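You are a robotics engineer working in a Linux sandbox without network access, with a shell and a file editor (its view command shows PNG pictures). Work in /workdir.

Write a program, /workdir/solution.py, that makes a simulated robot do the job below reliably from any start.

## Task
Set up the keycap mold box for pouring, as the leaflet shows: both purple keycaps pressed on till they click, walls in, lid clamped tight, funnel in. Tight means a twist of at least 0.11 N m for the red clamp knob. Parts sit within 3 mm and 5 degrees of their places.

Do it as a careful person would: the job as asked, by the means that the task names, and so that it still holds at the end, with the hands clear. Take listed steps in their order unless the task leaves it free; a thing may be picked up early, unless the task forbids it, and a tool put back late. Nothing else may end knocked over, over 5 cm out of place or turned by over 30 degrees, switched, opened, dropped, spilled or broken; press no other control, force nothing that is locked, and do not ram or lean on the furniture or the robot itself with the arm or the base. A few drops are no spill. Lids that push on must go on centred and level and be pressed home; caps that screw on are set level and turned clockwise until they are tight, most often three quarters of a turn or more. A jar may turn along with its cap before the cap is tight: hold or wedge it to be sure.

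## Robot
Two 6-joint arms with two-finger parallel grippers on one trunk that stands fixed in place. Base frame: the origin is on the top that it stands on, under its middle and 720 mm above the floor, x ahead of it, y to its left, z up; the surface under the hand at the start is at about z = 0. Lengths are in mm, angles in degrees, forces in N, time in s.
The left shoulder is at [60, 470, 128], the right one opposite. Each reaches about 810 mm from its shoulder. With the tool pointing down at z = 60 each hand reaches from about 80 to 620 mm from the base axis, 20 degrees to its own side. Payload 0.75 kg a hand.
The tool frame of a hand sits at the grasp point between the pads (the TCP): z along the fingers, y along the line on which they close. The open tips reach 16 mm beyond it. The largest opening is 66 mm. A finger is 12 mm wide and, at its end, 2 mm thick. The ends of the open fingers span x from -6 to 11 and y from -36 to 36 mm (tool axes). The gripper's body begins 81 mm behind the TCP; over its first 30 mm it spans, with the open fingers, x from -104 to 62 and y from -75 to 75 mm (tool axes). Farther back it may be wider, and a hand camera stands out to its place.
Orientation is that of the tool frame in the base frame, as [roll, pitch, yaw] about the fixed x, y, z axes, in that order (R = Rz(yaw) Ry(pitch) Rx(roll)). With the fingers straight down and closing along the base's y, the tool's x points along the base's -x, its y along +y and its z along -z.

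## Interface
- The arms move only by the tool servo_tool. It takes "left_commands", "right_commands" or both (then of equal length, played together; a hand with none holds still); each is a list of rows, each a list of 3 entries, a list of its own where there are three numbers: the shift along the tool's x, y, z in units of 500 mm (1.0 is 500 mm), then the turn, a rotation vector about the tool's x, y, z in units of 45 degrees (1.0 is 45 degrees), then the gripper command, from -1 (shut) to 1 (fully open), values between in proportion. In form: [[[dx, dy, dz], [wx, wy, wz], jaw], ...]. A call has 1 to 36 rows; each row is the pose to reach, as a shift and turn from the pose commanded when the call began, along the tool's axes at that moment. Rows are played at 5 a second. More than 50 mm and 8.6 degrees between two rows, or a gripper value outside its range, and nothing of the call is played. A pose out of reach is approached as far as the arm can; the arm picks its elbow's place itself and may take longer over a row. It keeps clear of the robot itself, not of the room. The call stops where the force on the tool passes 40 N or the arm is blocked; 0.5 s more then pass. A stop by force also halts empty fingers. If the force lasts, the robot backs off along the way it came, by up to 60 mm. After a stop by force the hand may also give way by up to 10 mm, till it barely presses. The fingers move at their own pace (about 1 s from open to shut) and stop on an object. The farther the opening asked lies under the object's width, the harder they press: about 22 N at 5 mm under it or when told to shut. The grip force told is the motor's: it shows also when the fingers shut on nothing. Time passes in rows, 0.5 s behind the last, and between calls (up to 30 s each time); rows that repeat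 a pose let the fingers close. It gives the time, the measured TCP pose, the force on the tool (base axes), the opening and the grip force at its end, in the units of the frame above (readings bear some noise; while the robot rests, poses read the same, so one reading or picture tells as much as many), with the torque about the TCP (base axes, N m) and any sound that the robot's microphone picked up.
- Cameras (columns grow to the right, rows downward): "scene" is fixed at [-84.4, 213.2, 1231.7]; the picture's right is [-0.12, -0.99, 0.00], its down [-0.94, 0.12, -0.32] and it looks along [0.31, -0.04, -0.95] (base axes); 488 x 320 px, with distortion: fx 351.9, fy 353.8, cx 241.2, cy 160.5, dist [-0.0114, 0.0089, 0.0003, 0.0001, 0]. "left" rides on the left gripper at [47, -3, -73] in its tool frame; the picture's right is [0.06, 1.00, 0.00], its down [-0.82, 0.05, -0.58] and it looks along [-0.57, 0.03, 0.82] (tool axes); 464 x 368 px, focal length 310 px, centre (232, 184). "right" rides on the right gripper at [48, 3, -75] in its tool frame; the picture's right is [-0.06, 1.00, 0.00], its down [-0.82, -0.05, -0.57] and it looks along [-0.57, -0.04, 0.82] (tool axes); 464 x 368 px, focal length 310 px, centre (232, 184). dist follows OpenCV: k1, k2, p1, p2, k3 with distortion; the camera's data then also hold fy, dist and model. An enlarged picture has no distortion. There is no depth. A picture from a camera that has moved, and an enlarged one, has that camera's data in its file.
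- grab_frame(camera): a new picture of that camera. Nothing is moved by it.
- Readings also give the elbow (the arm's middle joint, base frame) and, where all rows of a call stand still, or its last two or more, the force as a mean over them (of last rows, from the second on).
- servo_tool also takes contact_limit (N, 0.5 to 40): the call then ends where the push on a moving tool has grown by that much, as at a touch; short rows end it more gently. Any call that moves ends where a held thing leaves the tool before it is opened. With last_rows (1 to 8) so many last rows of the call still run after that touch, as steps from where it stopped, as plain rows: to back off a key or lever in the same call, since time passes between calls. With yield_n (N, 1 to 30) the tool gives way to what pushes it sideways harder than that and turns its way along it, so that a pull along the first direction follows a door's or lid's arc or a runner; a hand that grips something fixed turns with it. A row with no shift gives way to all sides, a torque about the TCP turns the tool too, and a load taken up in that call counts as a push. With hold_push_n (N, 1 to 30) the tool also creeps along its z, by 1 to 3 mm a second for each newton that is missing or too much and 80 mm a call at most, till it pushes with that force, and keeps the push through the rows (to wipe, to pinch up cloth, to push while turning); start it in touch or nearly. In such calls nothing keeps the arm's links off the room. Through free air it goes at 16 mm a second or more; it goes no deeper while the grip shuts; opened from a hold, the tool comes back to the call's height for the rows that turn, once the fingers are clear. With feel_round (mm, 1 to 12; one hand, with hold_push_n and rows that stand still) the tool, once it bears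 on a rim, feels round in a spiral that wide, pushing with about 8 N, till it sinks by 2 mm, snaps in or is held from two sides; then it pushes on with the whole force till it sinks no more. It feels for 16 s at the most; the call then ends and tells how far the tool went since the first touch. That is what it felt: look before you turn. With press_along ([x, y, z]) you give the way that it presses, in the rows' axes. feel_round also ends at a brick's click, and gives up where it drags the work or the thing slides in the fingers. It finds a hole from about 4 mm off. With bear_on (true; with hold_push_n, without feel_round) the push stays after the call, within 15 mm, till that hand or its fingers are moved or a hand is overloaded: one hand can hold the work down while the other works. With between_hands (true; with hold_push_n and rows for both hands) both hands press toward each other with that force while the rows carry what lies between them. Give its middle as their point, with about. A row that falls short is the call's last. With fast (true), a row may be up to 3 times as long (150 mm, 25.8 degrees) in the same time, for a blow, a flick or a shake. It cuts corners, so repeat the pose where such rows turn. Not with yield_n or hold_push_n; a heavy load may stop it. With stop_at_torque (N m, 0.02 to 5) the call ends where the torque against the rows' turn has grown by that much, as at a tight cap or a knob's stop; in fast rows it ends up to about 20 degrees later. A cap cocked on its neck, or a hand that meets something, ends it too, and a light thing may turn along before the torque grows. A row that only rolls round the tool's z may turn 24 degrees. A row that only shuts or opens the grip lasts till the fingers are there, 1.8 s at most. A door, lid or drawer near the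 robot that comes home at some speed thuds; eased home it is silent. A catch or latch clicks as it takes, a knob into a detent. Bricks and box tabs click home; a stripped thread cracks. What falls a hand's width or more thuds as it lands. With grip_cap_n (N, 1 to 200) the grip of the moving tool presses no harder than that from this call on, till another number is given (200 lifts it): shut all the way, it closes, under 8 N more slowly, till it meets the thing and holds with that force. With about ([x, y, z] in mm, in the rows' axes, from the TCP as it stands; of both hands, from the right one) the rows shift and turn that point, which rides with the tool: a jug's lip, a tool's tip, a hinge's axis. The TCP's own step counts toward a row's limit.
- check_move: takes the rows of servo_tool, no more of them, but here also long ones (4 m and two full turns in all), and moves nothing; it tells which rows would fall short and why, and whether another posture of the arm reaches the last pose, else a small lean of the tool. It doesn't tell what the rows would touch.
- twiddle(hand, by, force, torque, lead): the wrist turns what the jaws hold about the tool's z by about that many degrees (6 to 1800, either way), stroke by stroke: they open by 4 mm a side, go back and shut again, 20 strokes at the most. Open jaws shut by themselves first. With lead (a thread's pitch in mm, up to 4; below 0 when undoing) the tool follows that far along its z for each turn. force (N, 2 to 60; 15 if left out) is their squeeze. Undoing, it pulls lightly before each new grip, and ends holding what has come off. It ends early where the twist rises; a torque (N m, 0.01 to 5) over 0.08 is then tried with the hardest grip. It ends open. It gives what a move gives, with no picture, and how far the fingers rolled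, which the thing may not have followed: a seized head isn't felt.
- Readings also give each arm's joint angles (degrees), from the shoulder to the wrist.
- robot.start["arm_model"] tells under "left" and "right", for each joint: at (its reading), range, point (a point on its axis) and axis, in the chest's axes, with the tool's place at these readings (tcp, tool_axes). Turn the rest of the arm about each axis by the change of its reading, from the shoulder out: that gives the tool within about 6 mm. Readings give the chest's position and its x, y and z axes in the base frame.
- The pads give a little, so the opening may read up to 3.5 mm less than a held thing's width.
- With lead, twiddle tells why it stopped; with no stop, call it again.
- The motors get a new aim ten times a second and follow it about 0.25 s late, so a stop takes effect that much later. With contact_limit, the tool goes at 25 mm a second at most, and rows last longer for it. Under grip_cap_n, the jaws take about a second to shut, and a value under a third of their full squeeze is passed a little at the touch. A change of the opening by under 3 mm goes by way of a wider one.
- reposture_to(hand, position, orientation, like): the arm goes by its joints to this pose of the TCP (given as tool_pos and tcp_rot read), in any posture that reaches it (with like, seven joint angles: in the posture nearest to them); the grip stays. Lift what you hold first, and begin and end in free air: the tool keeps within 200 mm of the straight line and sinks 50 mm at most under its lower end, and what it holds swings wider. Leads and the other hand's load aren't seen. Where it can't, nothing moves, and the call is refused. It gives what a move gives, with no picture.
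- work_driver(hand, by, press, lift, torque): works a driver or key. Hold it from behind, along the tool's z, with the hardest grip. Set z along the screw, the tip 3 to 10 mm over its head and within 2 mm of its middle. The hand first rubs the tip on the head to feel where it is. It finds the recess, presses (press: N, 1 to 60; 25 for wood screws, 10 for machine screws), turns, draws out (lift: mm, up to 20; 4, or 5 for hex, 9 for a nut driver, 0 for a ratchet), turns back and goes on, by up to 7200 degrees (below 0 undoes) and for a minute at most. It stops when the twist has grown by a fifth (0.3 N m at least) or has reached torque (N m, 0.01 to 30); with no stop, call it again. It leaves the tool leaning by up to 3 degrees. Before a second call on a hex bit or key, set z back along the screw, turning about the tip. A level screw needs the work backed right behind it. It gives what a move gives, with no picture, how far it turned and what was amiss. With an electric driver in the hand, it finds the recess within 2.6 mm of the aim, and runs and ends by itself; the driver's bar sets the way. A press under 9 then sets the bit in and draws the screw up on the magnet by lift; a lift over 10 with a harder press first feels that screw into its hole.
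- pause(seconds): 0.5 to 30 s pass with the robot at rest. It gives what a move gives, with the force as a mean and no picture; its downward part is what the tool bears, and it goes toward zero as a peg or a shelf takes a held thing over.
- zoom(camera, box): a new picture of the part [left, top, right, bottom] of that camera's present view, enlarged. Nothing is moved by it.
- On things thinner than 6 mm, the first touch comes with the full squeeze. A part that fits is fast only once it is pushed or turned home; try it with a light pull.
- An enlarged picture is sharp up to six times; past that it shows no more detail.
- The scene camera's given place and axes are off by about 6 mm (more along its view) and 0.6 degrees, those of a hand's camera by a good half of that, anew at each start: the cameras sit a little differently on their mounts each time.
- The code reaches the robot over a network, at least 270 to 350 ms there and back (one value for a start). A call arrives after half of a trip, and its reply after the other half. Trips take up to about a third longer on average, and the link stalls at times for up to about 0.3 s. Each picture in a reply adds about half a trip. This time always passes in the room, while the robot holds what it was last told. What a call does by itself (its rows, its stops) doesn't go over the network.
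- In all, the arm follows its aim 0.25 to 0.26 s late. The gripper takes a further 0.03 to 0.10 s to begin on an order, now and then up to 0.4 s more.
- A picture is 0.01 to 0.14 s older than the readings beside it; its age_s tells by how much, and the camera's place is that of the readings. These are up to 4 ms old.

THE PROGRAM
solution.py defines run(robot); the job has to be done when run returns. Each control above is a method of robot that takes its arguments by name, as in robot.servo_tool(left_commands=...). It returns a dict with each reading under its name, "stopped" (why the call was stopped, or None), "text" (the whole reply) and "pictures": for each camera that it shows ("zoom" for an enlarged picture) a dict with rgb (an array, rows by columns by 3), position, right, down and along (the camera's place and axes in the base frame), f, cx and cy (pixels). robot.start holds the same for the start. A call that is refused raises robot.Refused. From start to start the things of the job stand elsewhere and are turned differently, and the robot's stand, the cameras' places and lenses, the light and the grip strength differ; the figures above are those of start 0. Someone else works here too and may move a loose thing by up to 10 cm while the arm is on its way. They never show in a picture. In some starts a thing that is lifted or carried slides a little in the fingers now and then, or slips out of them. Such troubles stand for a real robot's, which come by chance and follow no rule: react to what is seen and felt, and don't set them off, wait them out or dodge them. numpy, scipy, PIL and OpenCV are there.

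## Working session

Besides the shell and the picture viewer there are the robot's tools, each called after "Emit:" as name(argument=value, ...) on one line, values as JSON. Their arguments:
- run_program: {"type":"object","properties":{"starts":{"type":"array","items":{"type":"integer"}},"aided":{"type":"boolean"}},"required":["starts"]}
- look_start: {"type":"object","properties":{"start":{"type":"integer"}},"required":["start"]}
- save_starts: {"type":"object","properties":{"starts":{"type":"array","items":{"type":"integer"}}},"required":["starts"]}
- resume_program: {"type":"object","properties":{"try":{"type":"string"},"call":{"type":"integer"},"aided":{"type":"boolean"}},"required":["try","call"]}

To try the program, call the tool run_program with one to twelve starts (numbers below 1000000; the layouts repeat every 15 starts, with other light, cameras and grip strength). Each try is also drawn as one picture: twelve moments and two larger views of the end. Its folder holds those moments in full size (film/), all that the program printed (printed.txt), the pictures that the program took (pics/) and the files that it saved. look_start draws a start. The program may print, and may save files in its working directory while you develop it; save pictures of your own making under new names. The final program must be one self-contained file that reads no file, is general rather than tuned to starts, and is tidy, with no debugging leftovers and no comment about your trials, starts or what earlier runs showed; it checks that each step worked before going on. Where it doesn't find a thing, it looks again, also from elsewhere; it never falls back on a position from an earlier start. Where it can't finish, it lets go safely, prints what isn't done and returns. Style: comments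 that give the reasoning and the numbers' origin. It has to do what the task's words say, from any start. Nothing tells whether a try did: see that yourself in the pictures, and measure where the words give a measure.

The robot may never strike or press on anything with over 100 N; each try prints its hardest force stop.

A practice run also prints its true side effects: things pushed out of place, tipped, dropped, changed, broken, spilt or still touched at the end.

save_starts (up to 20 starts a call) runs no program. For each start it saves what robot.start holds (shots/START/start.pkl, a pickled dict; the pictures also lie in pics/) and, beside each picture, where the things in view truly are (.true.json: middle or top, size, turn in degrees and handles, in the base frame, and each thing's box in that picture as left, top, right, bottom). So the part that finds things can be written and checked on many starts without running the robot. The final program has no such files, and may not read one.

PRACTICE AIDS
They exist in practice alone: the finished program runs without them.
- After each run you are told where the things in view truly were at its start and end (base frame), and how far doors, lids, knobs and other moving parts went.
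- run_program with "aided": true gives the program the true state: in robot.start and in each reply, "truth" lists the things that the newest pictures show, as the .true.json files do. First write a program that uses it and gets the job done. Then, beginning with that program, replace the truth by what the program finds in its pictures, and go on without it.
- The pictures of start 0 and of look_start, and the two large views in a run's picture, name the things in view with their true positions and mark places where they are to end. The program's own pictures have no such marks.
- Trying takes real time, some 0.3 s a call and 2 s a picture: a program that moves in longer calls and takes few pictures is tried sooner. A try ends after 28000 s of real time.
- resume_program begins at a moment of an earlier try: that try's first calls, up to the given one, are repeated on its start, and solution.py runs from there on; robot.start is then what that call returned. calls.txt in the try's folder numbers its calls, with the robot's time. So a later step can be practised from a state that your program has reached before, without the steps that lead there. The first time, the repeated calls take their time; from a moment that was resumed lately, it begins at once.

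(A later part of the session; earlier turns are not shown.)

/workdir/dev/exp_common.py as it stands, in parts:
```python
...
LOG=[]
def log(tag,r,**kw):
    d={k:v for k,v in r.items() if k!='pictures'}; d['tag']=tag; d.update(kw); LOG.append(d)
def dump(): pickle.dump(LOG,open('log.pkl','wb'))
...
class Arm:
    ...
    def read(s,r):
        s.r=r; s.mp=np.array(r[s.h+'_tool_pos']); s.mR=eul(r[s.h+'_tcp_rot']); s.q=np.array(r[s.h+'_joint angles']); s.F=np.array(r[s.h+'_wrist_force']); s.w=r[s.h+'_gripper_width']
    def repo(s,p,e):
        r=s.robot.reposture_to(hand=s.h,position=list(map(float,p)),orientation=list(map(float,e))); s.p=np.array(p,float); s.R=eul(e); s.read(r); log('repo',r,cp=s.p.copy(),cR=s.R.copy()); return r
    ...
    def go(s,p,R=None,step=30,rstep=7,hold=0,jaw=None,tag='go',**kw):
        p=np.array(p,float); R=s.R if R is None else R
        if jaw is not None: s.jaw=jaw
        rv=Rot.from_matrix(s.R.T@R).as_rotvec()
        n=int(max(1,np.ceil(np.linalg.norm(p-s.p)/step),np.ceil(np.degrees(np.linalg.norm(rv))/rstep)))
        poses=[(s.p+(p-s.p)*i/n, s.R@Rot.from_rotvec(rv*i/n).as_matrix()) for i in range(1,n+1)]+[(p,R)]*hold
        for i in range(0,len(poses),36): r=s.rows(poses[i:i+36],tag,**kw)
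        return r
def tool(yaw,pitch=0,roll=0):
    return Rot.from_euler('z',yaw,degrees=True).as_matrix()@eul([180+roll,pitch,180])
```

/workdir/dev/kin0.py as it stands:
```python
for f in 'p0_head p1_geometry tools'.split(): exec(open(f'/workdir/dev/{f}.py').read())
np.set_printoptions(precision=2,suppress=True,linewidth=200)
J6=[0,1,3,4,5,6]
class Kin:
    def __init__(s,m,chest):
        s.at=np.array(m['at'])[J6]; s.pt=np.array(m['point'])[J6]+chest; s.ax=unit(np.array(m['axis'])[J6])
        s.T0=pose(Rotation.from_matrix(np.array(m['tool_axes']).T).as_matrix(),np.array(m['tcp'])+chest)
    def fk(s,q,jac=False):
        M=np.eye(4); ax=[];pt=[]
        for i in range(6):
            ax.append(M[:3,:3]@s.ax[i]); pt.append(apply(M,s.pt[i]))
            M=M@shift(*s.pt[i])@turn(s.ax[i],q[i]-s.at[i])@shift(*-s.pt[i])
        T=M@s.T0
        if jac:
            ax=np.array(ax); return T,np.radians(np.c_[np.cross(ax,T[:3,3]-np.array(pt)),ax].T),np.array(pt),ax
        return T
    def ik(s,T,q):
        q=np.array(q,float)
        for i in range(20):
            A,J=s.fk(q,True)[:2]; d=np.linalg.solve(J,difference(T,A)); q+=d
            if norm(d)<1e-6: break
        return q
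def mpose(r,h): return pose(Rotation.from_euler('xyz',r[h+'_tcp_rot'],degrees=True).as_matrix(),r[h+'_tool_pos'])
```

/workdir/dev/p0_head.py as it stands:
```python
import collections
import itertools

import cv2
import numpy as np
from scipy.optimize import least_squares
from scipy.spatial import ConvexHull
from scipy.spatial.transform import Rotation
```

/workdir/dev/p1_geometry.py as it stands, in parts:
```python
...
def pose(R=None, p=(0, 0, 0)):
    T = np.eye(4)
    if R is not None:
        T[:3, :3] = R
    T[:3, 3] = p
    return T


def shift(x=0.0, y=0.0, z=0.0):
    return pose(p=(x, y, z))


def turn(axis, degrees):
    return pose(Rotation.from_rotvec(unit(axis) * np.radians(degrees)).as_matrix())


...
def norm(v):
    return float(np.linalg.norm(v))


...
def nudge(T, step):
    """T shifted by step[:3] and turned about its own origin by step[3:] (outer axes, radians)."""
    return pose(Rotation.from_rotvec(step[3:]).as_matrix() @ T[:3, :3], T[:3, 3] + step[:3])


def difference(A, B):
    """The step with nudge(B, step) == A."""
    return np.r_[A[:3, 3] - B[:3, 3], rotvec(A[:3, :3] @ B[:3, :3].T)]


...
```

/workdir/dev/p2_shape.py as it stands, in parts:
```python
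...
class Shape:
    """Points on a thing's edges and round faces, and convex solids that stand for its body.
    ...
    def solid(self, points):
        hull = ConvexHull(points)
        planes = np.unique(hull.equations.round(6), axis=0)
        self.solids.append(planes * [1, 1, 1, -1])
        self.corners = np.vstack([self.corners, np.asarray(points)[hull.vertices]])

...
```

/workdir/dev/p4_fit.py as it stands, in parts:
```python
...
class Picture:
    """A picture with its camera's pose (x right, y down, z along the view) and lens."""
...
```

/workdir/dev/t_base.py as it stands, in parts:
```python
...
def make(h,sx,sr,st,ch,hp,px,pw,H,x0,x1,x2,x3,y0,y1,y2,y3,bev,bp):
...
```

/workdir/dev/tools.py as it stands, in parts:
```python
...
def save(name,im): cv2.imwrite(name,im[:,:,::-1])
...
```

Emit:
run_program(starts=[0,12,15], aided=true)

```text
start 0: the program ran to its end; ended at 296 s after 220 calls; force stops 0; side effects: none; picture: runs/007_start0/film.png
truly, at the start (base frame, mm): mold box base middle [189.0, 39.0, 40.0], turned 103.0 degrees; long mold wall middle [328.0, 364.0, 24.0], turned -90.0 degrees; short mold wall middle [328.0, 272.0, 24.0], turned -90.0 degrees; long mold wall middle [273.0, 364.0, 24.0], turned -90.0 degrees; short mold wall middle [273.0, 272.0, 24.0], turned -90.0 degrees; white mold lid middle [309.0, -69.0, 18.0], turned -90.0 degrees; yellow pouring funnel middle [233.0, -150.0, 28.0], turned -22.0 degrees; purple master keycap middle [399.0, 240.0, 8.0], turned -17.0 degrees; red clamp knob middle [357.0, 109.0, 14.0], turned -110.0 degrees; purple master keycap middle [348.0, 203.0, 15.0], turned -97.0 degrees; red clamp knob middle [150.0, 225.0, 11.0], turned 136.0 degrees; folded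 purple t-shirt middle [321.0, -331.0, 31.0], turned -89.0 degrees; folded purple t-shirt middle [314.0, -326.0, 10.0], turned -91.0 degrees; teal t-shirt middle [556.0, -339.0, 28.0]; mold box kit board middle [268.0, 134.0, 11.0], turned -90.0 degrees; leaflet middle [534.0, 548.0, 133.0], turned -85.0 degrees
truly, at the end (base frame, mm): mold box base middle [189.0, 39.0, 40.0], turned 103.0 degrees; long mold wall middle [328.0, 364.0, 24.0], turned -90.0 degrees; short mold wall middle [328.0, 272.0, 24.0], turned -90.0 degrees; long mold wall middle [273.0, 364.0, 24.0], turned -90.0 degrees; short mold wall middle [273.0, 272.0, 24.0], turned -90.0 degrees; white mold lid middle [309.0, -69.0, 18.0], turned -90.0 degrees; yellow pouring funnel middle [233.0, -150.0, 28.0], turned -22.0 degrees; purple master keycap middle [399.0, 240.0, 8.0], turned -17.0 degrees; red clamp knob middle [357.0, 109.0, 14.0], turned -110.0 degrees; purple master keycap middle [348.0, 203.0, 15.0], turned -97.0 degrees; red clamp knob middle [150.0, 225.0, 11.0], turned 136.0 degrees; folded purple t-shirt middle [321.0, -331.0, 31.0], turned -89.0 degrees; folded purple t-shirt middle [314.0, -326.0, 10.0], turned -91.0 degrees; orange t-shirt middle [308.0, 619.0, 28.0]; leaflet middle [534.0, 548.0, 133.0], turned -85.0 degrees; mold box kit board middle [268.0, 134.0, 11.0], turned -90.0 degrees
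<class 'list'> [{'name': 'mold box base', 'centre': [189.0, 39.0, 40.0], 'size': [164.0, 90.0, 66.0], 'yaw': 103.0, 'tilt': 0, 'foot_top_z': [7.0, 73.0]}, {'name': 'long mold wall', 'centre': [328.0, 364.0, 24.0], 'size': [81.0, 5.0, 34.0], 'yaw': -90.0, 'tilt': 0, 'foot_top_z': [7.0, 41.0]}, {'name': 'short mold 
371.8911485671997

start 12: the program ran to its end; ended at 311 s after 221 calls; force stops 0; side effects: none; picture: runs/007_start12/film.png
truly, at the start (base frame, mm): mold box base middle [194.0, 27.0, 39.0], turned -15.0 degrees; long mold wall middle [343.0, 273.0, 24.0], turned -92.0 degrees; short mold wall middle [339.0, 181.0, 24.0], turned -92.0 degrees; long mold wall middle [288.0, 275.0, 24.0], turned -92.0 degrees; short mold wall middle [284.0, 183.0, 24.0], turned -92.0 degrees; white mold lid middle [305.0, -159.0, 18.0], turned -92.0 degrees; yellow pouring funnel middle [127.0, -108.0, 14.0], turned 28.0 degrees; purple master keycap middle [355.0, 127.0, 15.0], turned 65.0 degrees; red clamp knob middle [379.0, 49.0, 14.0], turned 11.0 degrees; purple master keycap middle [310.0, -30.0, 15.0], turned 45.0 degrees; red clamp knob middle [214.0, -78.0, 14.0], turned -101.0 degrees; mold box kit board middle [273.0, 45.0, 11.0], turned -92.0 degrees; leaflet middle [541.0, 407.0, 133.0], turned -88.0 degrees; orange t-shirt middle [308.0, 518.0, 28.0]; folded purple t-shirt middle [320.0, -431.0, 31.0], turned -89.0 degrees; folded purple t-shirt middle [314.0, -426.0, 10.0], turned -91.0 degrees
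truly, at the end (base frame, mm): mold box base middle [194.0, 27.0, 39.0], turned -15.0 degrees; long mold wall middle [343.0, 273.0, 24.0], turned -92.0 degrees; short mold wall middle [339.0, 181.0, 24.0], turned -92.0 degrees; long mold wall middle [288.0, 275.0, 24.0], turned -92.0 degrees; short mold wall middle [284.0, 183.0, 24.0], turned -92.0 degrees; white mold lid middle [305.0, -159.0, 18.0], turned -92.0 degrees; yellow pouring funnel middle [127.0, -108.0, 14.0], turned 28.0 degrees; purple master keycap middle [355.0, 127.0, 15.0], turned 65.0 degrees; red clamp knob middle [379.0, 49.0, 14.0], turned 11.0 degrees; purple master keycap middle [310.0, -30.0, 15.0], turned 45.0 degrees; red clamp knob middle [214.0, -78.0, 14.0], turned -101.0 degrees; folded purple t-shirt middle [320.0, -431.0, 31.0], turned -89.0 degrees; folded purple t-shirt middle [314.0, -426.0, 10.0], turned -91.0 degrees; orange t-shirt middle [308.0, 518.0, 28.0]; leaflet middle [541.0, 407.0, 133.0], turned -88.0 degrees; teal t-shirt middle [556.0, -439.0, 28.0]
<class 'list'> [{'name': 'mold box base', 'centre': [194.0, 27.0, 39.0], 'size': [164.0, 90.0, 66.0], 'yaw': -15.0, 'tilt': 1, 'foot_top_z': [4.0, 74.0]}, {'name': 'long mold wall', 'centre': [343.0, 273.0, 24.0], 'size': [81.0, 5.0, 34.0], 'yaw': -92.0, 'tilt': 0, 'foot_top_z': [7.0, 41.0]}, {'name': 'short mold 
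ref it found no way there; nothing moved
388.7335395812988

start 15: the program ran to its end; ended at 304 s after 222 calls; force stops 0; side effects: none; picture: runs/007_start15/film.png
truly, at the start (base frame, mm): mold box base middle [189.0, 39.0, 40.0], turned 103.0 degrees; long mold wall middle [328.0, 364.0, 24.0], turned -90.0 degrees; short mold wall middle [328.0, 272.0, 24.0], turned -90.0 degrees; long mold wall middle [273.0, 364.0, 24.0], turned -90.0 degrees; short mold wall middle [273.0, 272.0, 24.0], turned -90.0 degrees; white mold lid middle [309.0, -69.0, 18.0], turned -90.0 degrees; yellow pouring funnel middle [233.0, -150.0, 28.0], turned -22.0 degrees; purple master keycap middle [399.0, 240.0, 8.0], turned -17.0 degrees; red clamp knob middle [357.0, 109.0, 14.0], turned -110.0 degrees; purple master keycap middle [348.0, 203.0, 15.0], turned -97.0 degrees; red clamp knob middle [150.0, 225.0, 11.0], turned 136.0 degrees; mold box kit board middle [269.0, 134.0, 11.0], turned -90.0 degrees; folded purple t-shirt middle [320.0, -331.0, 31.0], turned -89.0 degrees; folded purple t-shirt middle [314.0, -326.0, 10.0], turned -91.0 degrees; leaflet middle [534.0, 548.0, 133.0], turned -85.0 degrees; orange t-shirt middle [308.0, 618.0, 28.0]
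truly, at the end (base frame, mm): mold box base middle [189.0, 39.0, 40.0], turned 103.0 degrees; long mold wall middle [328.0, 364.0, 24.0], turned -90.0 degrees; short mold wall middle [328.0, 272.0, 24.0], turned -90.0 degrees; long mold wall middle [273.0, 364.0, 24.0], turned -90.0 degrees; short mold wall middle [273.0, 272.0, 24.0], turned -90.0 degrees; white mold lid middle [309.0, -69.0, 18.0], turned -90.0 degrees; yellow pouring funnel middle [233.0, -150.0, 28.0], turned -22.0 degrees; purple master keycap middle [399.0, 240.0, 8.0], turned -17.0 degrees; red clamp knob middle [357.0, 109.0, 14.0], turned -110.0 degrees; purple master keycap middle [348.0, 203.0, 15.0], turned -97.0 degrees; red clamp knob middle [150.0, 225.0, 11.0], turned 136.0 degrees; folded purple t-shirt middle [320.0, -331.0, 31.0], turned -89.0 degrees; folded purple t-shirt middle [314.0, -326.0, 10.0], turned -91.0 degrees; orange t-shirt middle [308.0, 618.0, 28.0]; leaflet middle [534.0, 548.0, 133.0], turned -85.0 degrees; mold box kit board middle [269.0, 134.0, 11.0], turned -90.0 degrees
<class 'list'> [{'name': 'mold box base', 'centre': [189.0, 39.0, 40.0], 'size': [164.0, 90.0, 66.0], 'yaw': 103.0, 'tilt': 0, 'foot_top_z': [7.0, 73.0]}, {'name': 'long mold wall', 'centre': [328.0, 364.0, 24.0], 'size': [81.0, 5.0, 34.0], 'yaw': -90.0, 'tilt': 0, 'foot_top_z': [7.0, 41.0]}, {'name': 'short mold 
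ref it found no way there; nothing moved
ref it found no way there; nothing moved
ref it found no way there; nothing moved
ref it found no way there; nothing moved
ref it found no way there; nothing moved
ref it found no way there; nothing moved
ref it found no way there; nothing moved
ref it found no way there; nothing moved
ref it found no way there; nothing moved
ref it found no way there; nothing moved
ref it found no way there; nothing moved
ref it found no way there; nothing moved
ref it found no way there; nothing moved
ref it found no way there; nothing moved
ref it found no way there; nothing moved
ref it found no way there; nothing moved
ref it found no way there; nothing moved
381.38723039627075
```

```bash
cd /workdir; cat > dev/a3.py <<'E'
__name__='x'
exec(open('/workdir/dev/t_base.py').read()); exec(open('/workdir/dev/kin0.py').read())
g=dict(h=12.9,sx=69.3,sr=3,st=66,ch=0.95,hp=16.45,px=15.35,pw=6.5,H=46.5,x0=36.95,x1=41.85,x2=47.9,x3=52.85,y0=16.5,y1=21.5,y2=27.6,y3=32.5,bev=0.8,bp=0.3)
sh=make(**g)
fing=Shape()
for s in (1,-1): fing.solid(np.array([(x,s*y,z) for x,y,z in [(-4,31,18),(13,31,18),(-4,38,18),(13,38,18),(-25,31,-60),(25,31,-60),(-25,70,-60),(25,70,-60)]],float))
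out={}
for st in (0,12,15):
    L=pickle.load(open(f'/workdir/runs/007_start{st}/log.pkl','rb'))
    tr=L[0]['truth'][0]; T0=shift(*tr['centre'][:2],7)@turn(EZ,tr['yaw'])
    res=[]
    for r in L:
        if r['tag'] in('view','small'):
            h=r['hand']; pic=Picture(r['pic']); Tt=mpose(r['reading'],h); pic.blockers=[(fing,Tt)]
            best=max((fit(sh,shift(*d)@T0,[pic],12) for d in [(0,0,0),(10,0,0),(-10,0,0),(0,10,0),(0,-10,0)]),key=lambda f:f.score) if r['tag']=='view' else fit(sh,best.pose,[pic],4)
            res.append(dict(tag=r['tag'],hand=h,cam=pic.camera,tool=Tt,base=best.pose,score=best.score,W=best.weight,q=np.array(r['reading'][h+'_joint angles'])[J6],C=pose(r['cR'],r['cp']),F=r['reading'][h+'_wrist_force']))
    out[st]=(L[0]['arm_model'],L[0]['chest position'],T0,res)
    print(st,np.array([r['score'] for r in res]))
pickle.dump(out,open('/workdir/dev/a3.pkl','wb'))
E
time python3 dev/a3.py
cat > dev/a3b.py <<'E'
exec(open('/workdir/dev/kin0.py').read())
out=pickle.load(open('/workdir/dev/a3.pkl','rb'))
for st,(am,chest,T0,res) in out.items():
  for h in('left','right'):
    K=Kin(am[h],np.array(chest)); V=[r for r in res if r['hand']==h and r['score']>0.6]
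    M=[inv(r['tool'])@r['cam'] for r in V]; M0=nudge(M[0],np.mean([difference(m,M[0]) for m in M],0))
    d=np.array([difference(r['base'],T0) for r in V])*[1,1,1,57.3,57.3,57.3]
    print(st,h,len(V),'raw mean',d.mean(0),'sd',d.std(0),'mount',M0[:3,3])
    for r in V:
        r['qm']=K.ik(r['cam']@inv(M0),r['q']); T,J,pt,ax=K.fk(r['qm'],True)
        # gravity moments of masses at forearm middle and hand
        r['g']=np.array([[np.cross(c-pt[i],[0,0,-1])@ax[i]/300 if i<=n else 0 for i in range(6)] for c,n in((pt[3],2),(T[:3,3]-110*T[:3,2],5))])
        r['lag']=K.ik(r['C'],r['q'])-r['qm']
    def resid(v,mode):
        o=[]
        for r in V:
            q=r['qm']+np.r_[0,v[:4],0]
            if mode>=1: q=q+r['g'][1]*np.r_[0,v[16:20],0]
            if mode>=2: q=q+r['lag']*v[20:26]
            B=K.fk(q)@nudge(M0,v[4:10]*[1,1,1,.0175,.0175,.0175])@inv(r['cam'])@r['base']
            o.append(difference(B,nudge(T0,v[10:16]*[1,1,1,.0175,.0175,.0175]))*[1,1,1,57.3*2,57.3*2,57.3*2])
        return np.r_[np.ravel(o),v*0.02]
    for mode in(0,1,2):
        s=least_squares(resid,np.zeros(26),args=(mode,),loss='soft_l1',f_scale=0.5); e=s.fun[:-26].reshape(-1,6)/[1,1,1,2,2,2]
        print('  mode',mode,'sd',e.std(0),'dq',s.x[:4],'mount',s.x[4:10],'base',s.x[10:16],s.x[16:20] if mode else '',s.x[20:] if mode>1 else '')
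E
python3 dev/a3b.py
```

```text
0 [0.83 0.88 0.82 0.78 0.83 0.78 0.84 0.82 0.91 0.87 0.83 0.89 0.83 0.84 0.83 0.84 0.87 0.77 0.74 0.82 0.81 0.84 0.84 0.84 0.83 0.83 0.83 0.84 0.84 0.84 0.84 0.84 0.85 0.84 0.84 0.84 0.69 0.82 0.82
 0.84 0.77 0.77 0.76 0.78 0.82 0.86 0.73 0.77 0.79 0.78 0.8  0.85 0.76 0.78 0.83 0.77 0.79 0.76 0.76 0.76 0.76 0.72 0.76 0.71 0.68 0.75 0.71 0.75 0.74 0.72 0.74 0.75]
12 [0.73 0.82 0.75 0.84 0.81 0.86 0.87 0.77 0.93 0.84 0.83 0.8  0.83 0.85 0.82 0.88 0.84 0.78 0.75 0.79 0.84 0.79 0.79 0.77 0.78 0.77 0.79 0.79 0.78 0.78 0.79 0.79 0.79 0.8  0.79 0.79 0.74 0.81 0.76
 0.8  0.77 0.75 0.8  0.78 0.77 0.85 0.81 0.78 0.74 0.8  0.76 0.87 0.79 0.88 0.83 0.9  0.77 0.81 0.76 0.76 0.76 0.77 0.76 0.77 0.78 0.77 0.75 0.76 0.77 0.79 0.79 0.77]
15 [0.82 0.78 0.84 0.84 0.8  0.84 0.81 0.83 0.78 0.87 0.93 0.72 0.78 0.75 0.81 0.84 0.74 0.78 0.74 0.74 0.78 0.76 0.76 0.73 0.77 0.76 0.71 0.73 0.79 0.79 0.78 0.83 0.85 0.8  0.77 0.81 0.85 0.76 0.82
 0.8  0.75 0.8  0.84 0.76 0.82 0.83 0.79 0.86 0.74 0.83 0.87 0.73 0.78 0.78 0.78 0.78 0.78 0.76 0.76 0.75 0.75 0.75 0.75 0.75 0.74 0.78 0.76]
0 left 36 raw mean [-0.5  -8.5  -8.99 -0.38  0.07  0.64] sd [2.85 4.04 1.6  0.19 0.41 0.12] mount [ 47.23  -2.57 -73.86]
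  mode 0 sd [0.24 0.22 0.46 0.24 0.26 0.07] dq [ 0.13 -0.11  0.59  0.1 ] mount [  5.82   3.63 -13.44  -0.14  -0.14   0.97] base [-2.82 -3.35  3.3  -0.46  0.43 -0.15]  
  mode 1 sd [0.23 0.24 0.43 0.17 0.23 0.06] dq [-2.49  1.56  0.58  0.33] mount [  5.56   3.74 -17.11  -0.09  -0.11   0.92] base [-2.47 -4.36 23.94 -2.32 -0.13 -0.12] [ 0.16 -1.37 -3.03 -0.94] 
  mode 2 sd [0.24 0.23 0.43 0.17 0.23 0.06] dq [-2.52  1.66  0.57  0.38] mount [  5.56   3.75 -16.88  -0.08  -0.1    0.91] base [-2.61 -3.93 23.18 -2.21 -0.09 -0.12] [ 0.22 -1.47 -2.96 -0.7 ] [-0.01 -0.01 -0.01 -0.11 -0.03 -0.11]
0 right 36 raw mean [-5.29 10.05 -4.28  1.93  1.26  2.23] sd [2.52 2.67 1.43 0.35 0.49 0.23] mount [ 47.86   3.19 -73.33]
  mode 0 sd [0.36 0.25 0.45 0.29 0.27 0.06] dq [ 0.92 -0.08 -1.2   1.19] mount [ 3.65  6.   -7.94  0.17 -0.04  2.46] base [-3.5  -1.35 -5.82 -0.44  0.75  0.04]  
  mode 1 sd [0.36 0.24 0.46 0.28 0.27 0.05] dq [ 0.15 -0.19 -1.21  1.32] mount [ 3.7   5.93 -9.29  0.16 -0.08  2.42] base [-2.89  0.92  4.08  0.44  0.51  0.08] [-0.02 -0.1  -1.85 -0.01] 
  mode 2 sd [0.34 0.22 0.41 0.28 0.26 0.06] dq [ 0.14 -0.47 -1.24  1.24] mount [ 3.74  5.89 -8.5   0.16 -0.05  2.42] base [-2.97  0.72  1.93  0.31  0.55  0.08] [ 0.08  0.16 -2.12  0.27] [-0.1  -0.   -0.09 -0.22 -0.29 -0.11]
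12 left 36 raw mean [ 4.34 -9.28 -8.42 -0.14 -2.38  1.23] sd [2.61 4.19 2.03 0.49 0.51 0.21] mount [ 47.73  -2.64 -74.9 ]
  mode 0 sd [0.26 0.49 0.47 0.35 0.25 0.1 ] dq [ 0.45  0.26  1.19 -0.06] mount [ 5.68  1.96 -9.12 -0.27  0.06  1.82] base [-3.82 -3.3  -5.73  0.36 -1.54 -0.21]  
  mode 1 sd [0.26 0.43 0.5  0.31 0.21 0.08] dq [-2.54  1.78  1.25  0.32] mount [  5.32   2.89 -14.78  -0.03   0.13   1.74] base [-4.19 -2.7  16.2  -1.39 -1.83 -0.14] [ 0.42 -1.05 -3.34 -2.15] 
  mode 2 sd [0.26 0.41 0.5  0.3  0.21 0.08] dq [-2.44  1.72  1.26  0.26] mount [  5.32   2.86 -14.85  -0.03   0.14   1.74] base [-4.26 -2.85 15.77 -1.37 -1.81 -0.14] [ 0.4  -0.99 -3.32 -2.29] [ 0.02  0.02 -0.02  0.04 -0.08  0.06]
12 right 36 raw mean [  7.03   3.16 -11.76  -0.26  -2.67  -3.21] sd [3.14 3.6  2.32 0.76 0.58 0.17] mount [ 47.77   2.51 -73.77]
  mode 0 sd [0.21 0.37 0.52 0.35 0.26 0.15] dq [-0.62  0.27  1.51  0.21] mount [ 2.44 -0.49 -9.88 -0.38  0.3  -2.95] base [-5.49  3.31  2.7   0.58 -1.02 -0.36]  
  mode 1 sd [0.22 0.35 0.44 0.35 0.24 0.15] dq [-2.44 -0.75  1.51  0.08] mount [  2.67  -0.33 -11.22  -0.36   0.3   -2.88] base [-6.74 -1.52  1.67  0.04 -0.88 -0.42] [ 0.9   2.05  1.09 -3.71] 
  mode 2 sd [0.2  0.33 0.43 0.34 0.23 0.15] dq [-2.63 -0.85  1.56  0.18] mount [  2.65  -0.43 -11.43  -0.38   0.3   -2.95] base [-7.16 -1.93  1.87 -0.02 -0.81 -0.36] [ 1.01  2.14  0.89 -3.65] [ 0.05 -0.   -0.01 -0.19  0.02 -0.28]
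15 left 31 raw mean [ 0.47 -1.4   8.85 -0.64 -0.44  0.57] sd [1.48 1.35 0.77 0.38 0.37 0.18] mount [ 48.11  -2.61 -75.13]
  mode 0 sd [0.49 0.28 0.55 0.22 0.34 0.19] dq [ 1.49 -0.12  0.65  0.16] mount [-1.98 -0.09  4.75 -0.2   0.27  1.04] base [-3.27 -0.21 -7.47  0.98  0.45 -0.3 ]  
  mode 1 sd [0.47 0.23 0.46 0.23 0.33 0.18] dq [-2.01  2.33  0.8   0.91] mount [-1.25 -0.94  0.8  -0.22  0.05  0.59] base [-3.4  -2.75 21.52 -1.61 -0.1   0.19] [ 0.25 -2.58 -4.19  0.46] 
  mode 2 sd [0.41 0.23 0.47 0.22 0.31 0.17] dq [-1.75  2.59  0.84  0.94] mount [-1.38 -0.92  0.79 -0.23  0.05  0.65] base [-3.9  -1.57 18.51 -1.2   0.04  0.14] [ 0.31 -2.76 -4.49  0.5 ] [ 0.07  0.03  0.01 -0.44  0.03 -0.01]
15 right 36 raw mean [-10.43   8.55  -0.37   2.04   0.95   2.45] sd [2.29 2.63 1.37 0.52 0.4  0.27] mount [ 47.67   3.25 -73.27]
  mode 0 sd [0.24 0.36 0.5  0.25 0.22 0.05] dq [ 0.69 -0.07 -1.22  1.22] mount [-0.54 -2.22 -3.9  -0.28  0.35  2.26] base [-3.11 -1.1  -3.85 -0.2   0.6   0.37]  
  mode 1 sd [0.24 0.33 0.48 0.24 0.23 0.05] dq [ 0.37 -0.14 -1.22  1.3 ] mount [-0.62 -2.11 -3.32 -0.28  0.36  2.31] base [-2.75  0.3  -0.99  0.14  0.51  0.32] [ 0.05 -0.16 -0.23  1.67] 
  mode 2 sd [0.23 0.3  0.5  0.23 0.23 0.05] dq [ 0.42 -0.4  -1.25  1.33] mount [-0.63 -2.09 -3.02 -0.29  0.37  2.33] base [-2.65  0.18 -2.2   0.03  0.52  0.28] [ 0.09  0.03 -0.39  1.93] [ 0.03 -0.02 -0.03 -0.14 -0.04 -0.07]
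real	2m10.928s
user	2m9.792s
sys	0m0.598s
```

```bash
cd /workdir; python3 - <<'E'
import pickle,numpy as np,cv2
rows=[]
for st in (0,12,15):
    L=pickle.load(open(f'/workdir/runs/007_start{st}/log.pkl','rb'))
    F=[r for r in L if r['tag']=='finger']
    print([(r['hand'],r['reading'][r['hand']+'_gripper_width'],r['pic']['f']) for r in F])
    rows.append(np.hstack([F[i]['pic']['rgb'] for i in (0,3,4)]))
cv2.imwrite('pics/fing.png',np.vstack(rows)[:,:,::-1])
E
```

```text
[('left', 66.3, 310.3), ('left', 42.8, 310.3), ('left', 23.0, 310.3), ('left', 3.9, 310.3), ('right', 66.2, 310.3), ('right', 43.1, 310.3), ('right', 22.9, 310.3), ('right', 3.8, 310.3)]
[('left', 65.8, 310.3), ('left', 43.1, 310.3), ('left', 23.2, 310.3), ('left', 3.9, 310.3), ('right', 66.1, 310.3), ('right', 42.9, 310.3), ('right', 23.1, 310.3), ('right', 4.2, 310.3)]
[('left', 66.0, 310.3), ('left', 42.8, 310.3), ('left', 23.0, 310.3), ('left', 3.9, 310.3), ('right', 66.1, 310.3), ('right', 42.5, 310.3), ('right', 23.0, 310.3), ('right', 4.1, 310.3)]
```

View /workdir/pics/fing.png

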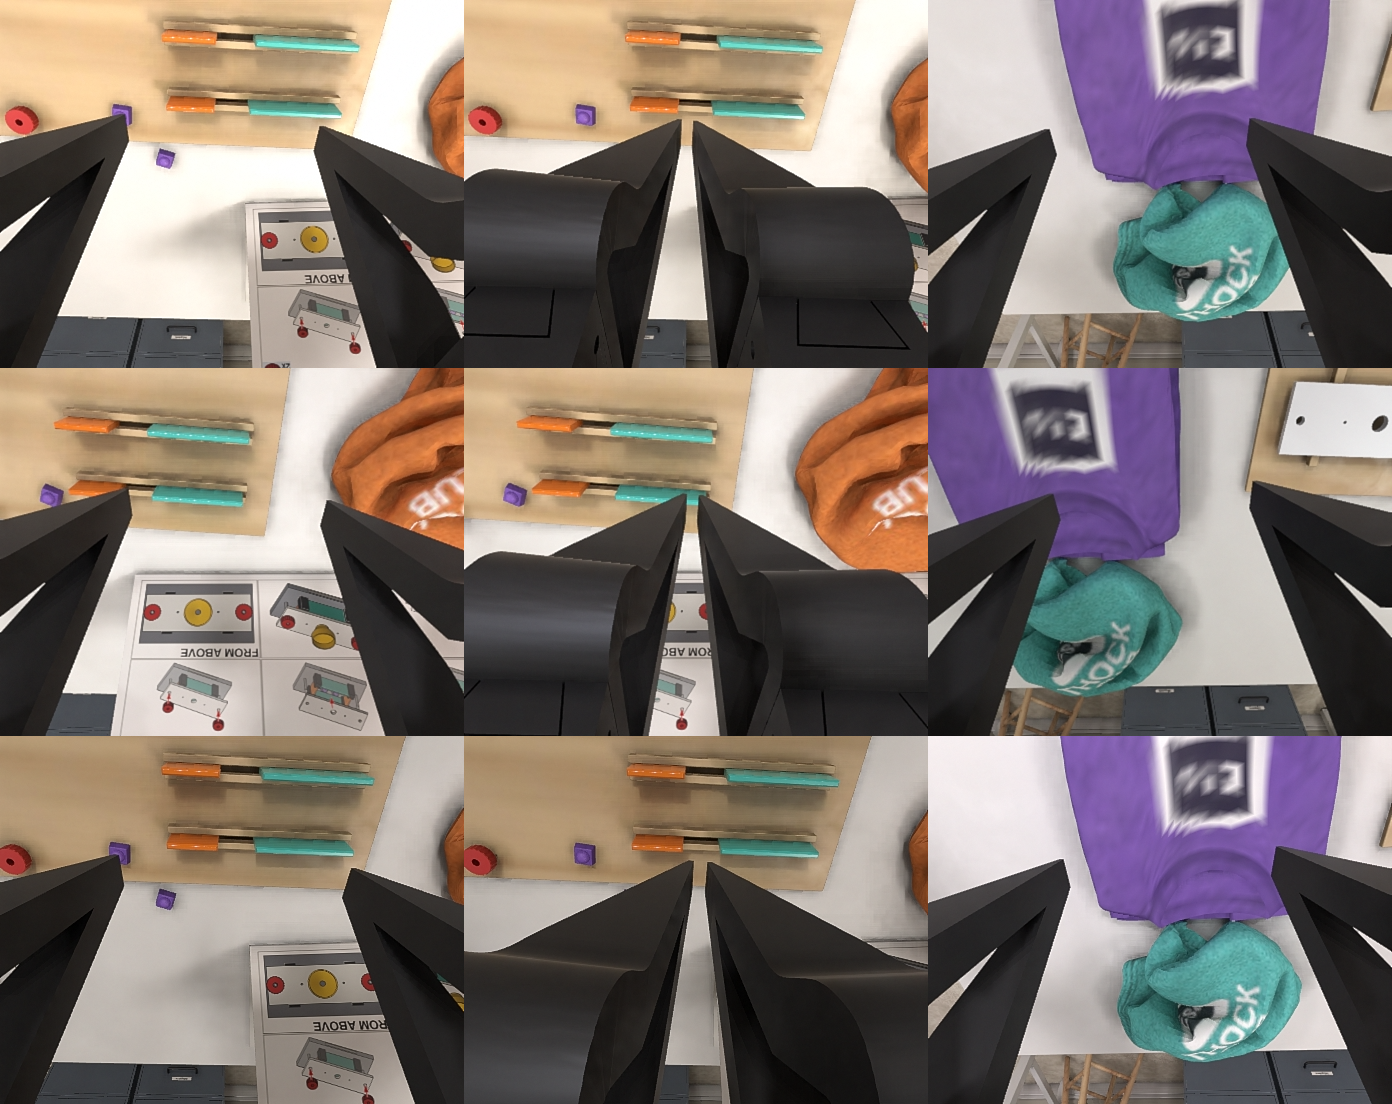

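```bash
cd /workdir; cat > dev/exp4.py <<'E'
def run(robot):
    log('start',robot.start)
    A=Arm(robot,'left'); K=Kin(robot.start['arm_model']['left'],np.array(robot.start['chest position']))
    for P in ([230,60,120],[250,300,120]):
        A.repo(P,[180,0,150]); q0=K.ik(pose(A.R,A.p),A.q[J6])
        sg=np.array([1,1,1,1,1,1.])
        seq=[-3,-2,-1,0]+list(np.arange(1,21)*0.03)+list(0.6-np.arange(1,16)*0.12)+list(-1.2-np.arange(1,16)*0.03)+[-1.65]*5+[-0.5]*5+[1]*4+[-0.1]*3+[-1]*3
        for d in seq:
            T=K.fk(q0+sg*d*np.array([.6,1,1,.6,1,1])); A.rows([(T[:3,3],T[:3,:3])],'j'); LOG[-1]['d']=d
    dump()
E
cat dev/p0_head.py dev/p1_geometry.py > solution.py; tail -n +2 dev/kin0.py >> solution.py; cat dev/exp_common.py dev/exp4.py >> solution.py
```

```text
(no output)
```

Emit:
run_program(starts=[1,2])

```text
start 1: the program crashed; ended at 2 s after 2 calls; force stops 0; side effects: none; picture: runs/008_start1/film.png
truly, at the start (base frame, mm): mold box base middle [243.0, 150.0, 40.0], turned 82.0 degrees; long mold wall middle [332.0, 374.0, 24.0], turned -90.0 degrees; short mold wall middle [332.0, 282.0, 24.0], turned -90.0 degrees; long mold wall middle [277.0, 374.0, 24.0], turned -90.0 degrees; short mold wall middle [277.0, 282.0, 24.0], turned -90.0 degrees; white mold lid middle [312.0, -58.0, 18.0], turned -90.0 degrees; yellow pouring funnel middle [359.0, 99.0, 28.0], turned -73.0 degrees; purple master keycap middle [360.0, 344.0, 15.0], turned 130.0 degrees; red clamp knob middle [176.0, 26.0, 14.0], turned -153.0 degrees; purple master keycap middle [433.0, 190.0, 8.0], turned -163.0 degrees; red clamp knob middle [340.0, 217.0, 14.0], turned -128.0 degrees; folded purple t-shirt middle [321.0, -331.0, 31.0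], turned -89.0 degrees; folded purple t-shirt middle [314.0, -326.0, 10.0], turned -91.0 degrees; teal t-shirt middle [556.0, -339.0, 28.0]; leaflet middle [523.0, 465.0, 133.0], turned -89.0 degrees; orange t-shirt middle [308.0, 619.0, 28.0]
truly, at the end (base frame, mm): mold box base middle [243.0, 150.0, 40.0], turned 82.0 degrees; long mold wall middle [332.0, 374.0, 24.0], turned -90.0 degrees; short mold wall middle [332.0, 282.0, 24.0], turned -90.0 degrees; white mold lid middle [312.0, -58.0, 18.0], turned -90.0 degrees; yellow pouring funnel middle [359.0, 99.0, 28.0], turned -73.0 degrees; purple master keycap middle [360.0, 344.0, 15.0], turned 130.0 degrees; red clamp knob middle [176.0, 26.0, 14.0], turned -153.0 degrees; purple master keycap middle [433.0, 190.0, 8.0], turned -163.0 degrees; red clamp knob middle [340.0, 217.0, 14.0], turned -128.0 degrees; mold box kit board middle [272.0, 144.0, 11.0], turned -90.0 degrees; folded purple t-shirt middle [321.0, -331.0, 31.0], turned -89.0 degrees; folded purple t-shirt middle [314.0, -326.0, 10.0], turned -91.0 degrees; teal t-shirt middle [556.0, -339.0, 28.0]
Traceback (most recent call last):
  File "solution.py", line 161, in run
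    T=K.fk(q0+sg*d*np.array([.6,1,1,.6,1,1])); A.rows([(T[:3,3],T[:3,:3])],'j'); LOG[-1]['d']=d
                                               ~~~~~~^^^^^^^^^^^^^^^^^^^^^^^^^^
  File "solution.py", line 141, in rows
    r=s.robot.servo_tool(**{s.h+'_commands':rows},**kw)
Refused: row 1 steps farther than a row can; nothing moved

start 2: the program crashed; ended at 3 s after 2 calls; force stops 0; side effects: none; picture: runs/008_start2/film.png
truly, at the start (base frame, mm): mold box base middle [275.0, 140.0, 40.0], turned -90.0 degrees; long mold wall middle [335.0, 370.0, 24.0], turned -90.0 degrees; short mold wall middle [335.0, 278.0, 24.0], turned -90.0 degrees; long mold wall middle [280.0, 370.0, 24.0], turned -90.0 degrees; short mold wall middle [280.0, 278.0, 24.0], turned -90.0 degrees; white mold lid middle [315.0, -63.0, 18.0], turned -90.0 degrees; yellow pouring funnel middle [116.0, 79.0, 14.0], turned -75.0 degrees; red clamp knob middle [233.0, 256.0, 14.0], turned -43.0 degrees; purple master keycap middle [467.0, 204.0, 8.0], turned -54.0 degrees; red clamp knob middle [400.0, 177.0, 7.0], turned -163.0 degrees; folded purple t-shirt middle [321.0, -331.0, 31.0], turned -89.0 degrees; folded purple t-shirt middle [314.0, -326.0, 10.0], turned -91.0 degrees; teal t-shirt middle [556.0, -339.0, 28.0]; leaflet middle [525.0, 540.0, 133.0], turned -90.0 degrees; orange t-shirt middle [308.0, 619.0, 28.0]; mold box kit board middle [275.0, 140.0, 11.0], turned -90.0 degrees
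truly, at the end (base frame, mm): mold box base middle [275.0, 140.0, 40.0], turned -90.0 degrees; long mold wall middle [335.0, 370.0, 24.0], turned -90.0 degrees; short mold wall middle [335.0, 278.0, 24.0], turned -90.0 degrees; long mold wall middle [280.0, 370.0, 24.0], turned -90.0 degrees; short mold wall middle [280.0, 278.0, 24.0], turned -90.0 degrees; white mold lid middle [315.0, -63.0, 18.0], turned -90.0 degrees; yellow pouring funnel middle [116.0, 79.0, 14.0], turned -75.0 degrees; red clamp knob middle [233.0, 256.0, 14.0], turned -43.0 degrees; purple master keycap middle [467.0, 204.0, 8.0], turned -54.0 degrees; red clamp knob middle [400.0, 177.0, 7.0], turned -163.0 degrees; mold box kit board middle [275.0, 140.0, 11.0], turned -90.0 degrees; folded purple t-shirt middle [321.0, -331.0, 31.0], turned -89.0 degrees; folded purple t-shirt middle [314.0, -326.0, 10.0], turned -91.0 degrees; teal t-shirt middle [556.0, -339.0, 28.0]
Traceback (most recent call last):
  File "solution.py", line 161, in run
    T=K.fk(q0+sg*d*np.array([.6,1,1,.6,1,1])); A.rows([(T[:3,3],T[:3,:3])],'j'); LOG[-1]['d']=d
                                               ~~~~~~^^^^^^^^^^^^^^^^^^^^^^^^^^
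  File "solution.py", line 141, in rows
    r=s.robot.servo_tool(**{s.h+'_commands':rows},**kw)
Refused: row 1 steps farther than a row can; nothing moved
```

```bash
cd /workdir; cat > dev/exp4.py <<'E'
def run(robot):
    log('start',robot.start)
    A=Arm(robot,'left'); K=Kin(robot.start['arm_model']['left'],np.array(robot.start['chest position']))
    T={}
    for a in robot.start['truth']: T.setdefault(a['name'],a)
    def view(c,yaw,pitch,d,name,half):
        R=tool(yaw,pitch); dirn=R@np.array([-.57,.03,.82])+0.28*R@np.array([.82,-.05,.58]); dirn/=np.linalg.norm(dirn)
        p=np.array(c)-dirn*d-R@np.array([47,-3,-73.])
        A.go([A.p[0],A.p[1],140]); A.go([p[0],p[1],140],R); A.go(p,R,hold=12)
        r=robot.zoom(camera='left',box=[232-half,100-half*.793,232+half,100+half*.793]); LOG.append(dict(tag=name,pic=r['pictures']['zoom'],reading=A.r,c=c))
    if T['mold box base']['yaw']==82:
      for P in ([230,60,120],[250,300,120]):
        A.repo(P,[180,0,150]); q0=K.ik(pose(A.R,A.p),A.q[J6])
        seq=[-1,-2,-1,0]+list(np.arange(1,21)*0.03)+list(0.6-np.arange(1,16)*0.12)+list(-1.2-np.arange(1,16)*0.03)+[-1.65]*5+[-0.5]*5+[1]*4+[-0.1]*3+[-1]*3
        for d in seq:
            X=K.fk(q0+d*np.array([.6,1,1,.6,1,1])); A.rows([(X[:3,3],X[:3,:3])],'j'); LOG[-1]['d']=d
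    else:
      if T['mold box base']['yaw']==6:
        A.repo([250,250,150],[180,0,180])
        for yaw,pitch in ((0,-15),(-40,15),(-80,30),(-110,0)):
            view([363,225,15],yaw,pitch,165,'cap',55)
        for yaw,pitch in ((0,-15),(-40,30)):
            view([460,179,7],yaw-50,pitch,165,'knob',55)
        for yaw,pitch in ((-120,-15),(-150,15),(-180,35)):
            view([151,148,21],yaw,pitch,175,'funnel',80)
        for yaw,pitch in ((-90,0),(-50,20)):
            view([280,370,24],yaw,pitch,175,'long',116)
            view([335,278,24],yaw,pitch,175,'short',80)
        view([315,-63,18],-70,25,215,'lid',116)
    for h,P in (('left',[330,120,100]),('right',[400,-520,70])):
        B=Arm(robot,h); B.repo([P[0],P[1],160],[180,0,180]);
        if h=='left': B.repo([480,60,80],[180,0,150])
        else: B.repo([350,-620,90],[180,-15,150])
        for jaw in (1,0.3,-0.3,-0.85):
            B.go(B.p,jaw=jaw,hold=4)
            r=robot.grab_frame(camera=h); LOG.append(dict(tag='finger',hand=h,pic=r['pictures'][h],reading=B.r))
    dump()
E
cat dev/p0_head.py dev/p1_geometry.py > solution.py; tail -n +2 dev/kin0.py >> solution.py; cat dev/exp_common.py dev/exp4.py >> solution.py
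```

```text
(no output)
```

Emit:
run_program(starts=[1,4], aided=true)

```text
start 1: the program ran to its end; ended at 185 s after 170 calls; force stops 0; side effects: none; picture: runs/009_start1/film.png
truly, at the start (base frame, mm): mold box base middle [243.0, 150.0, 40.0], turned 82.0 degrees; long mold wall middle [332.0, 374.0, 24.0], turned -90.0 degrees; short mold wall middle [332.0, 282.0, 24.0], turned -90.0 degrees; long mold wall middle [277.0, 374.0, 24.0], turned -90.0 degrees; short mold wall middle [277.0, 282.0, 24.0], turned -90.0 degrees; white mold lid middle [312.0, -58.0, 18.0], turned -90.0 degrees; yellow pouring funnel middle [359.0, 99.0, 28.0], turned -73.0 degrees; purple master keycap middle [360.0, 344.0, 15.0], turned 130.0 degrees; red clamp knob middle [176.0, 26.0, 14.0], turned -153.0 degrees; purple master keycap middle [433.0, 190.0, 8.0], turned -163.0 degrees; red clamp knob middle [340.0, 217.0, 14.0], turned -128.0 degrees; folded purple t-shirt middle [321.0, -331.0, 31.0], turned -89.0 degrees; folded purple t-shirt middle [314.0, -326.0, 10.0], turned -91.0 degrees; teal t-shirt middle [556.0, -339.0, 28.0]; leaflet middle [523.0, 465.0, 133.0], turned -89.0 degrees; orange t-shirt middle [308.0, 619.0, 28.0]
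truly, at the end (base frame, mm): mold box base middle [243.0, 150.0, 40.0], turned 82.0 degrees; long mold wall middle [332.0, 374.0, 24.0], turned -90.0 degrees; long mold wall middle [277.0, 374.0, 24.0], turned -90.0 degrees; white mold lid middle [312.0, -58.0, 18.0], turned -90.0 degrees; yellow pouring funnel middle [359.0, 99.0, 28.0], turned -73.0 degrees; red clamp knob middle [176.0, 26.0, 14.0], turned -153.0 degrees; mold box kit board middle [272.0, 144.0, 11.0], turned -90.0 degrees; folded purple t-shirt middle [321.0, -331.0, 31.0], turned -89.0 degrees; folded purple t-shirt middle [314.0, -326.0, 10.0], turned -91.0 degrees; teal t-shirt middle [556.0, -339.0, 28.0]; leaflet middle [523.0, 465.0, 133.0], turned -89.0 degrees

start 4: the program ran to its end; ended at 133 s after 77 calls; force stops 0; side effects: none; picture: runs/009_start4/film.png
truly, at the start (base frame, mm): mold box base middle [307.0, 119.0, 40.0], turned 6.0 degrees; long mold wall middle [335.0, 370.0, 24.0], turned -90.0 degrees; short mold wall middle [335.0, 278.0, 24.0], turned -90.0 degrees; long mold wall middle [280.0, 370.0, 24.0], turned -90.0 degrees; short mold wall middle [280.0, 278.0, 24.0], turned -90.0 degrees; white mold lid middle [315.0, -63.0, 18.0], turned -90.0 degrees; yellow pouring funnel middle [151.0, 148.0, 21.0], turned -165.0 degrees; purple master keycap middle [91.0, 279.0, 8.0], turned -53.0 degrees; red clamp knob middle [167.0, -133.0, 14.0], turned 115.0 degrees; purple master keycap middle [363.0, 225.0, 15.0], turned 83.0 degrees; red clamp knob middle [460.0, 179.0, 7.0], turned -177.0 degrees; folded purple t-shirt middle [321.0, -331.0, 31.0], turned -89.0 degrees; folded purple t-shirt middle [314.0, -326.0, 10.0],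 turned -91.0 degrees; teal t-shirt middle [556.0, -339.0, 28.0]; mold box kit board middle [275.0, 140.0, 11.0], turned -90.0 degrees; leaflet middle [549.0, 447.0, 133.0], turned -88.0 degrees
truly, at the end (base frame, mm): mold box base middle [307.0, 119.0, 40.0], turned 6.0 degrees; long mold wall middle [335.0, 370.0, 24.0], turned -90.0 degrees; short mold wall middle [335.0, 278.0, 24.0], turned -90.0 degrees; long mold wall middle [280.0, 370.0, 24.0], turned -90.0 degrees; short mold wall middle [280.0, 278.0, 24.0], turned -90.0 degrees; white mold lid middle [315.0, -63.0, 18.0], turned -90.0 degrees; yellow pouring funnel middle [151.0, 148.0, 21.0], turned -165.0 degrees; purple master keycap middle [91.0, 279.0, 8.0], turned -53.0 degrees; red clamp knob middle [167.0, -133.0, 14.0], turned 115.0 degrees; purple master keycap middle [363.0, 225.0, 15.0], turned 83.0 degrees; red clamp knob middle [460.0, 179.0, 7.0], turned -177.0 degrees; mold box kit board middle [275.0, 140.0, 11.0], turned -90.0 degrees; folded purple t-shirt middle [321.0, -331.0, 31.0], turned -89.0 degrees; folded purple t-shirt middle [314.0, -326.0, 10.0], turned -91.0 degrees; teal t-shirt middle [556.0, -339.0, 28.0]; leaflet middle [552.0, 447.0, 133.0], turned -87.0 degrees
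```

```bash
cd /workdir; cat > dev/a4.py <<'E'
exec(open('/workdir/dev/kin0.py').read())
L=pickle.load(open('/workdir/runs/009_start1/log.pkl','rb'))
K=Kin(L[0]['arm_model']['left'],np.array(L[0]['chest position']))
R=[r for r in L if r['tag']=='j']; n=len(R)//2
im=np.full((900,1500,3),255,np.uint8)
for s in range(2):
    Q=[];C=[]
    for r in R[s*n:(s+1)*n]:
        q=np.array(r['left_joint angles'])[J6]; Q.append(K.ik(mpose(r,'left'),q)); C.append(K.ik(pose(r['cR'],r['cp']),q))
    Q=np.array(Q)-C[3]; C=np.array(C)-C[3]
    for j in range(6):
        x0=(j%3)*500; y0=(j//3)*450+225
        if s==0: cv2.polylines(im,[np.c_[x0+np.arange(n)*6.4,y0-C[:,j]*100].astype(np.int32)],False,(0,0,0))
        for i in range(n): cv2.circle(im,(int(x0+i*6.4),int(y0-Q[i,j]*100)),2,[(255,0,0),(0,0,255)][s],-1)
save('/workdir/pics/a4.png',im)
L=pickle.load(open('/workdir/runs/009_start4/log.pkl','rb'))
P=[r for r in L if 'pic' in r]
ims=[cv2.resize(r['pic']['rgb'],(348,276),interpolation=cv2.INTER_AREA) for r in P if r['tag']!='finger']+[cv2.resize(r['pic']['rgb'],(348,276)) for r in P if r['tag']=='finger'][1::4]
save('/workdir/pics/a4b.png',np.vstack([np.hstack(ims[i:i+4]) for i in range(0,16,4)]))
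E
python3 dev/a4.py
```

```text
(no output)
```

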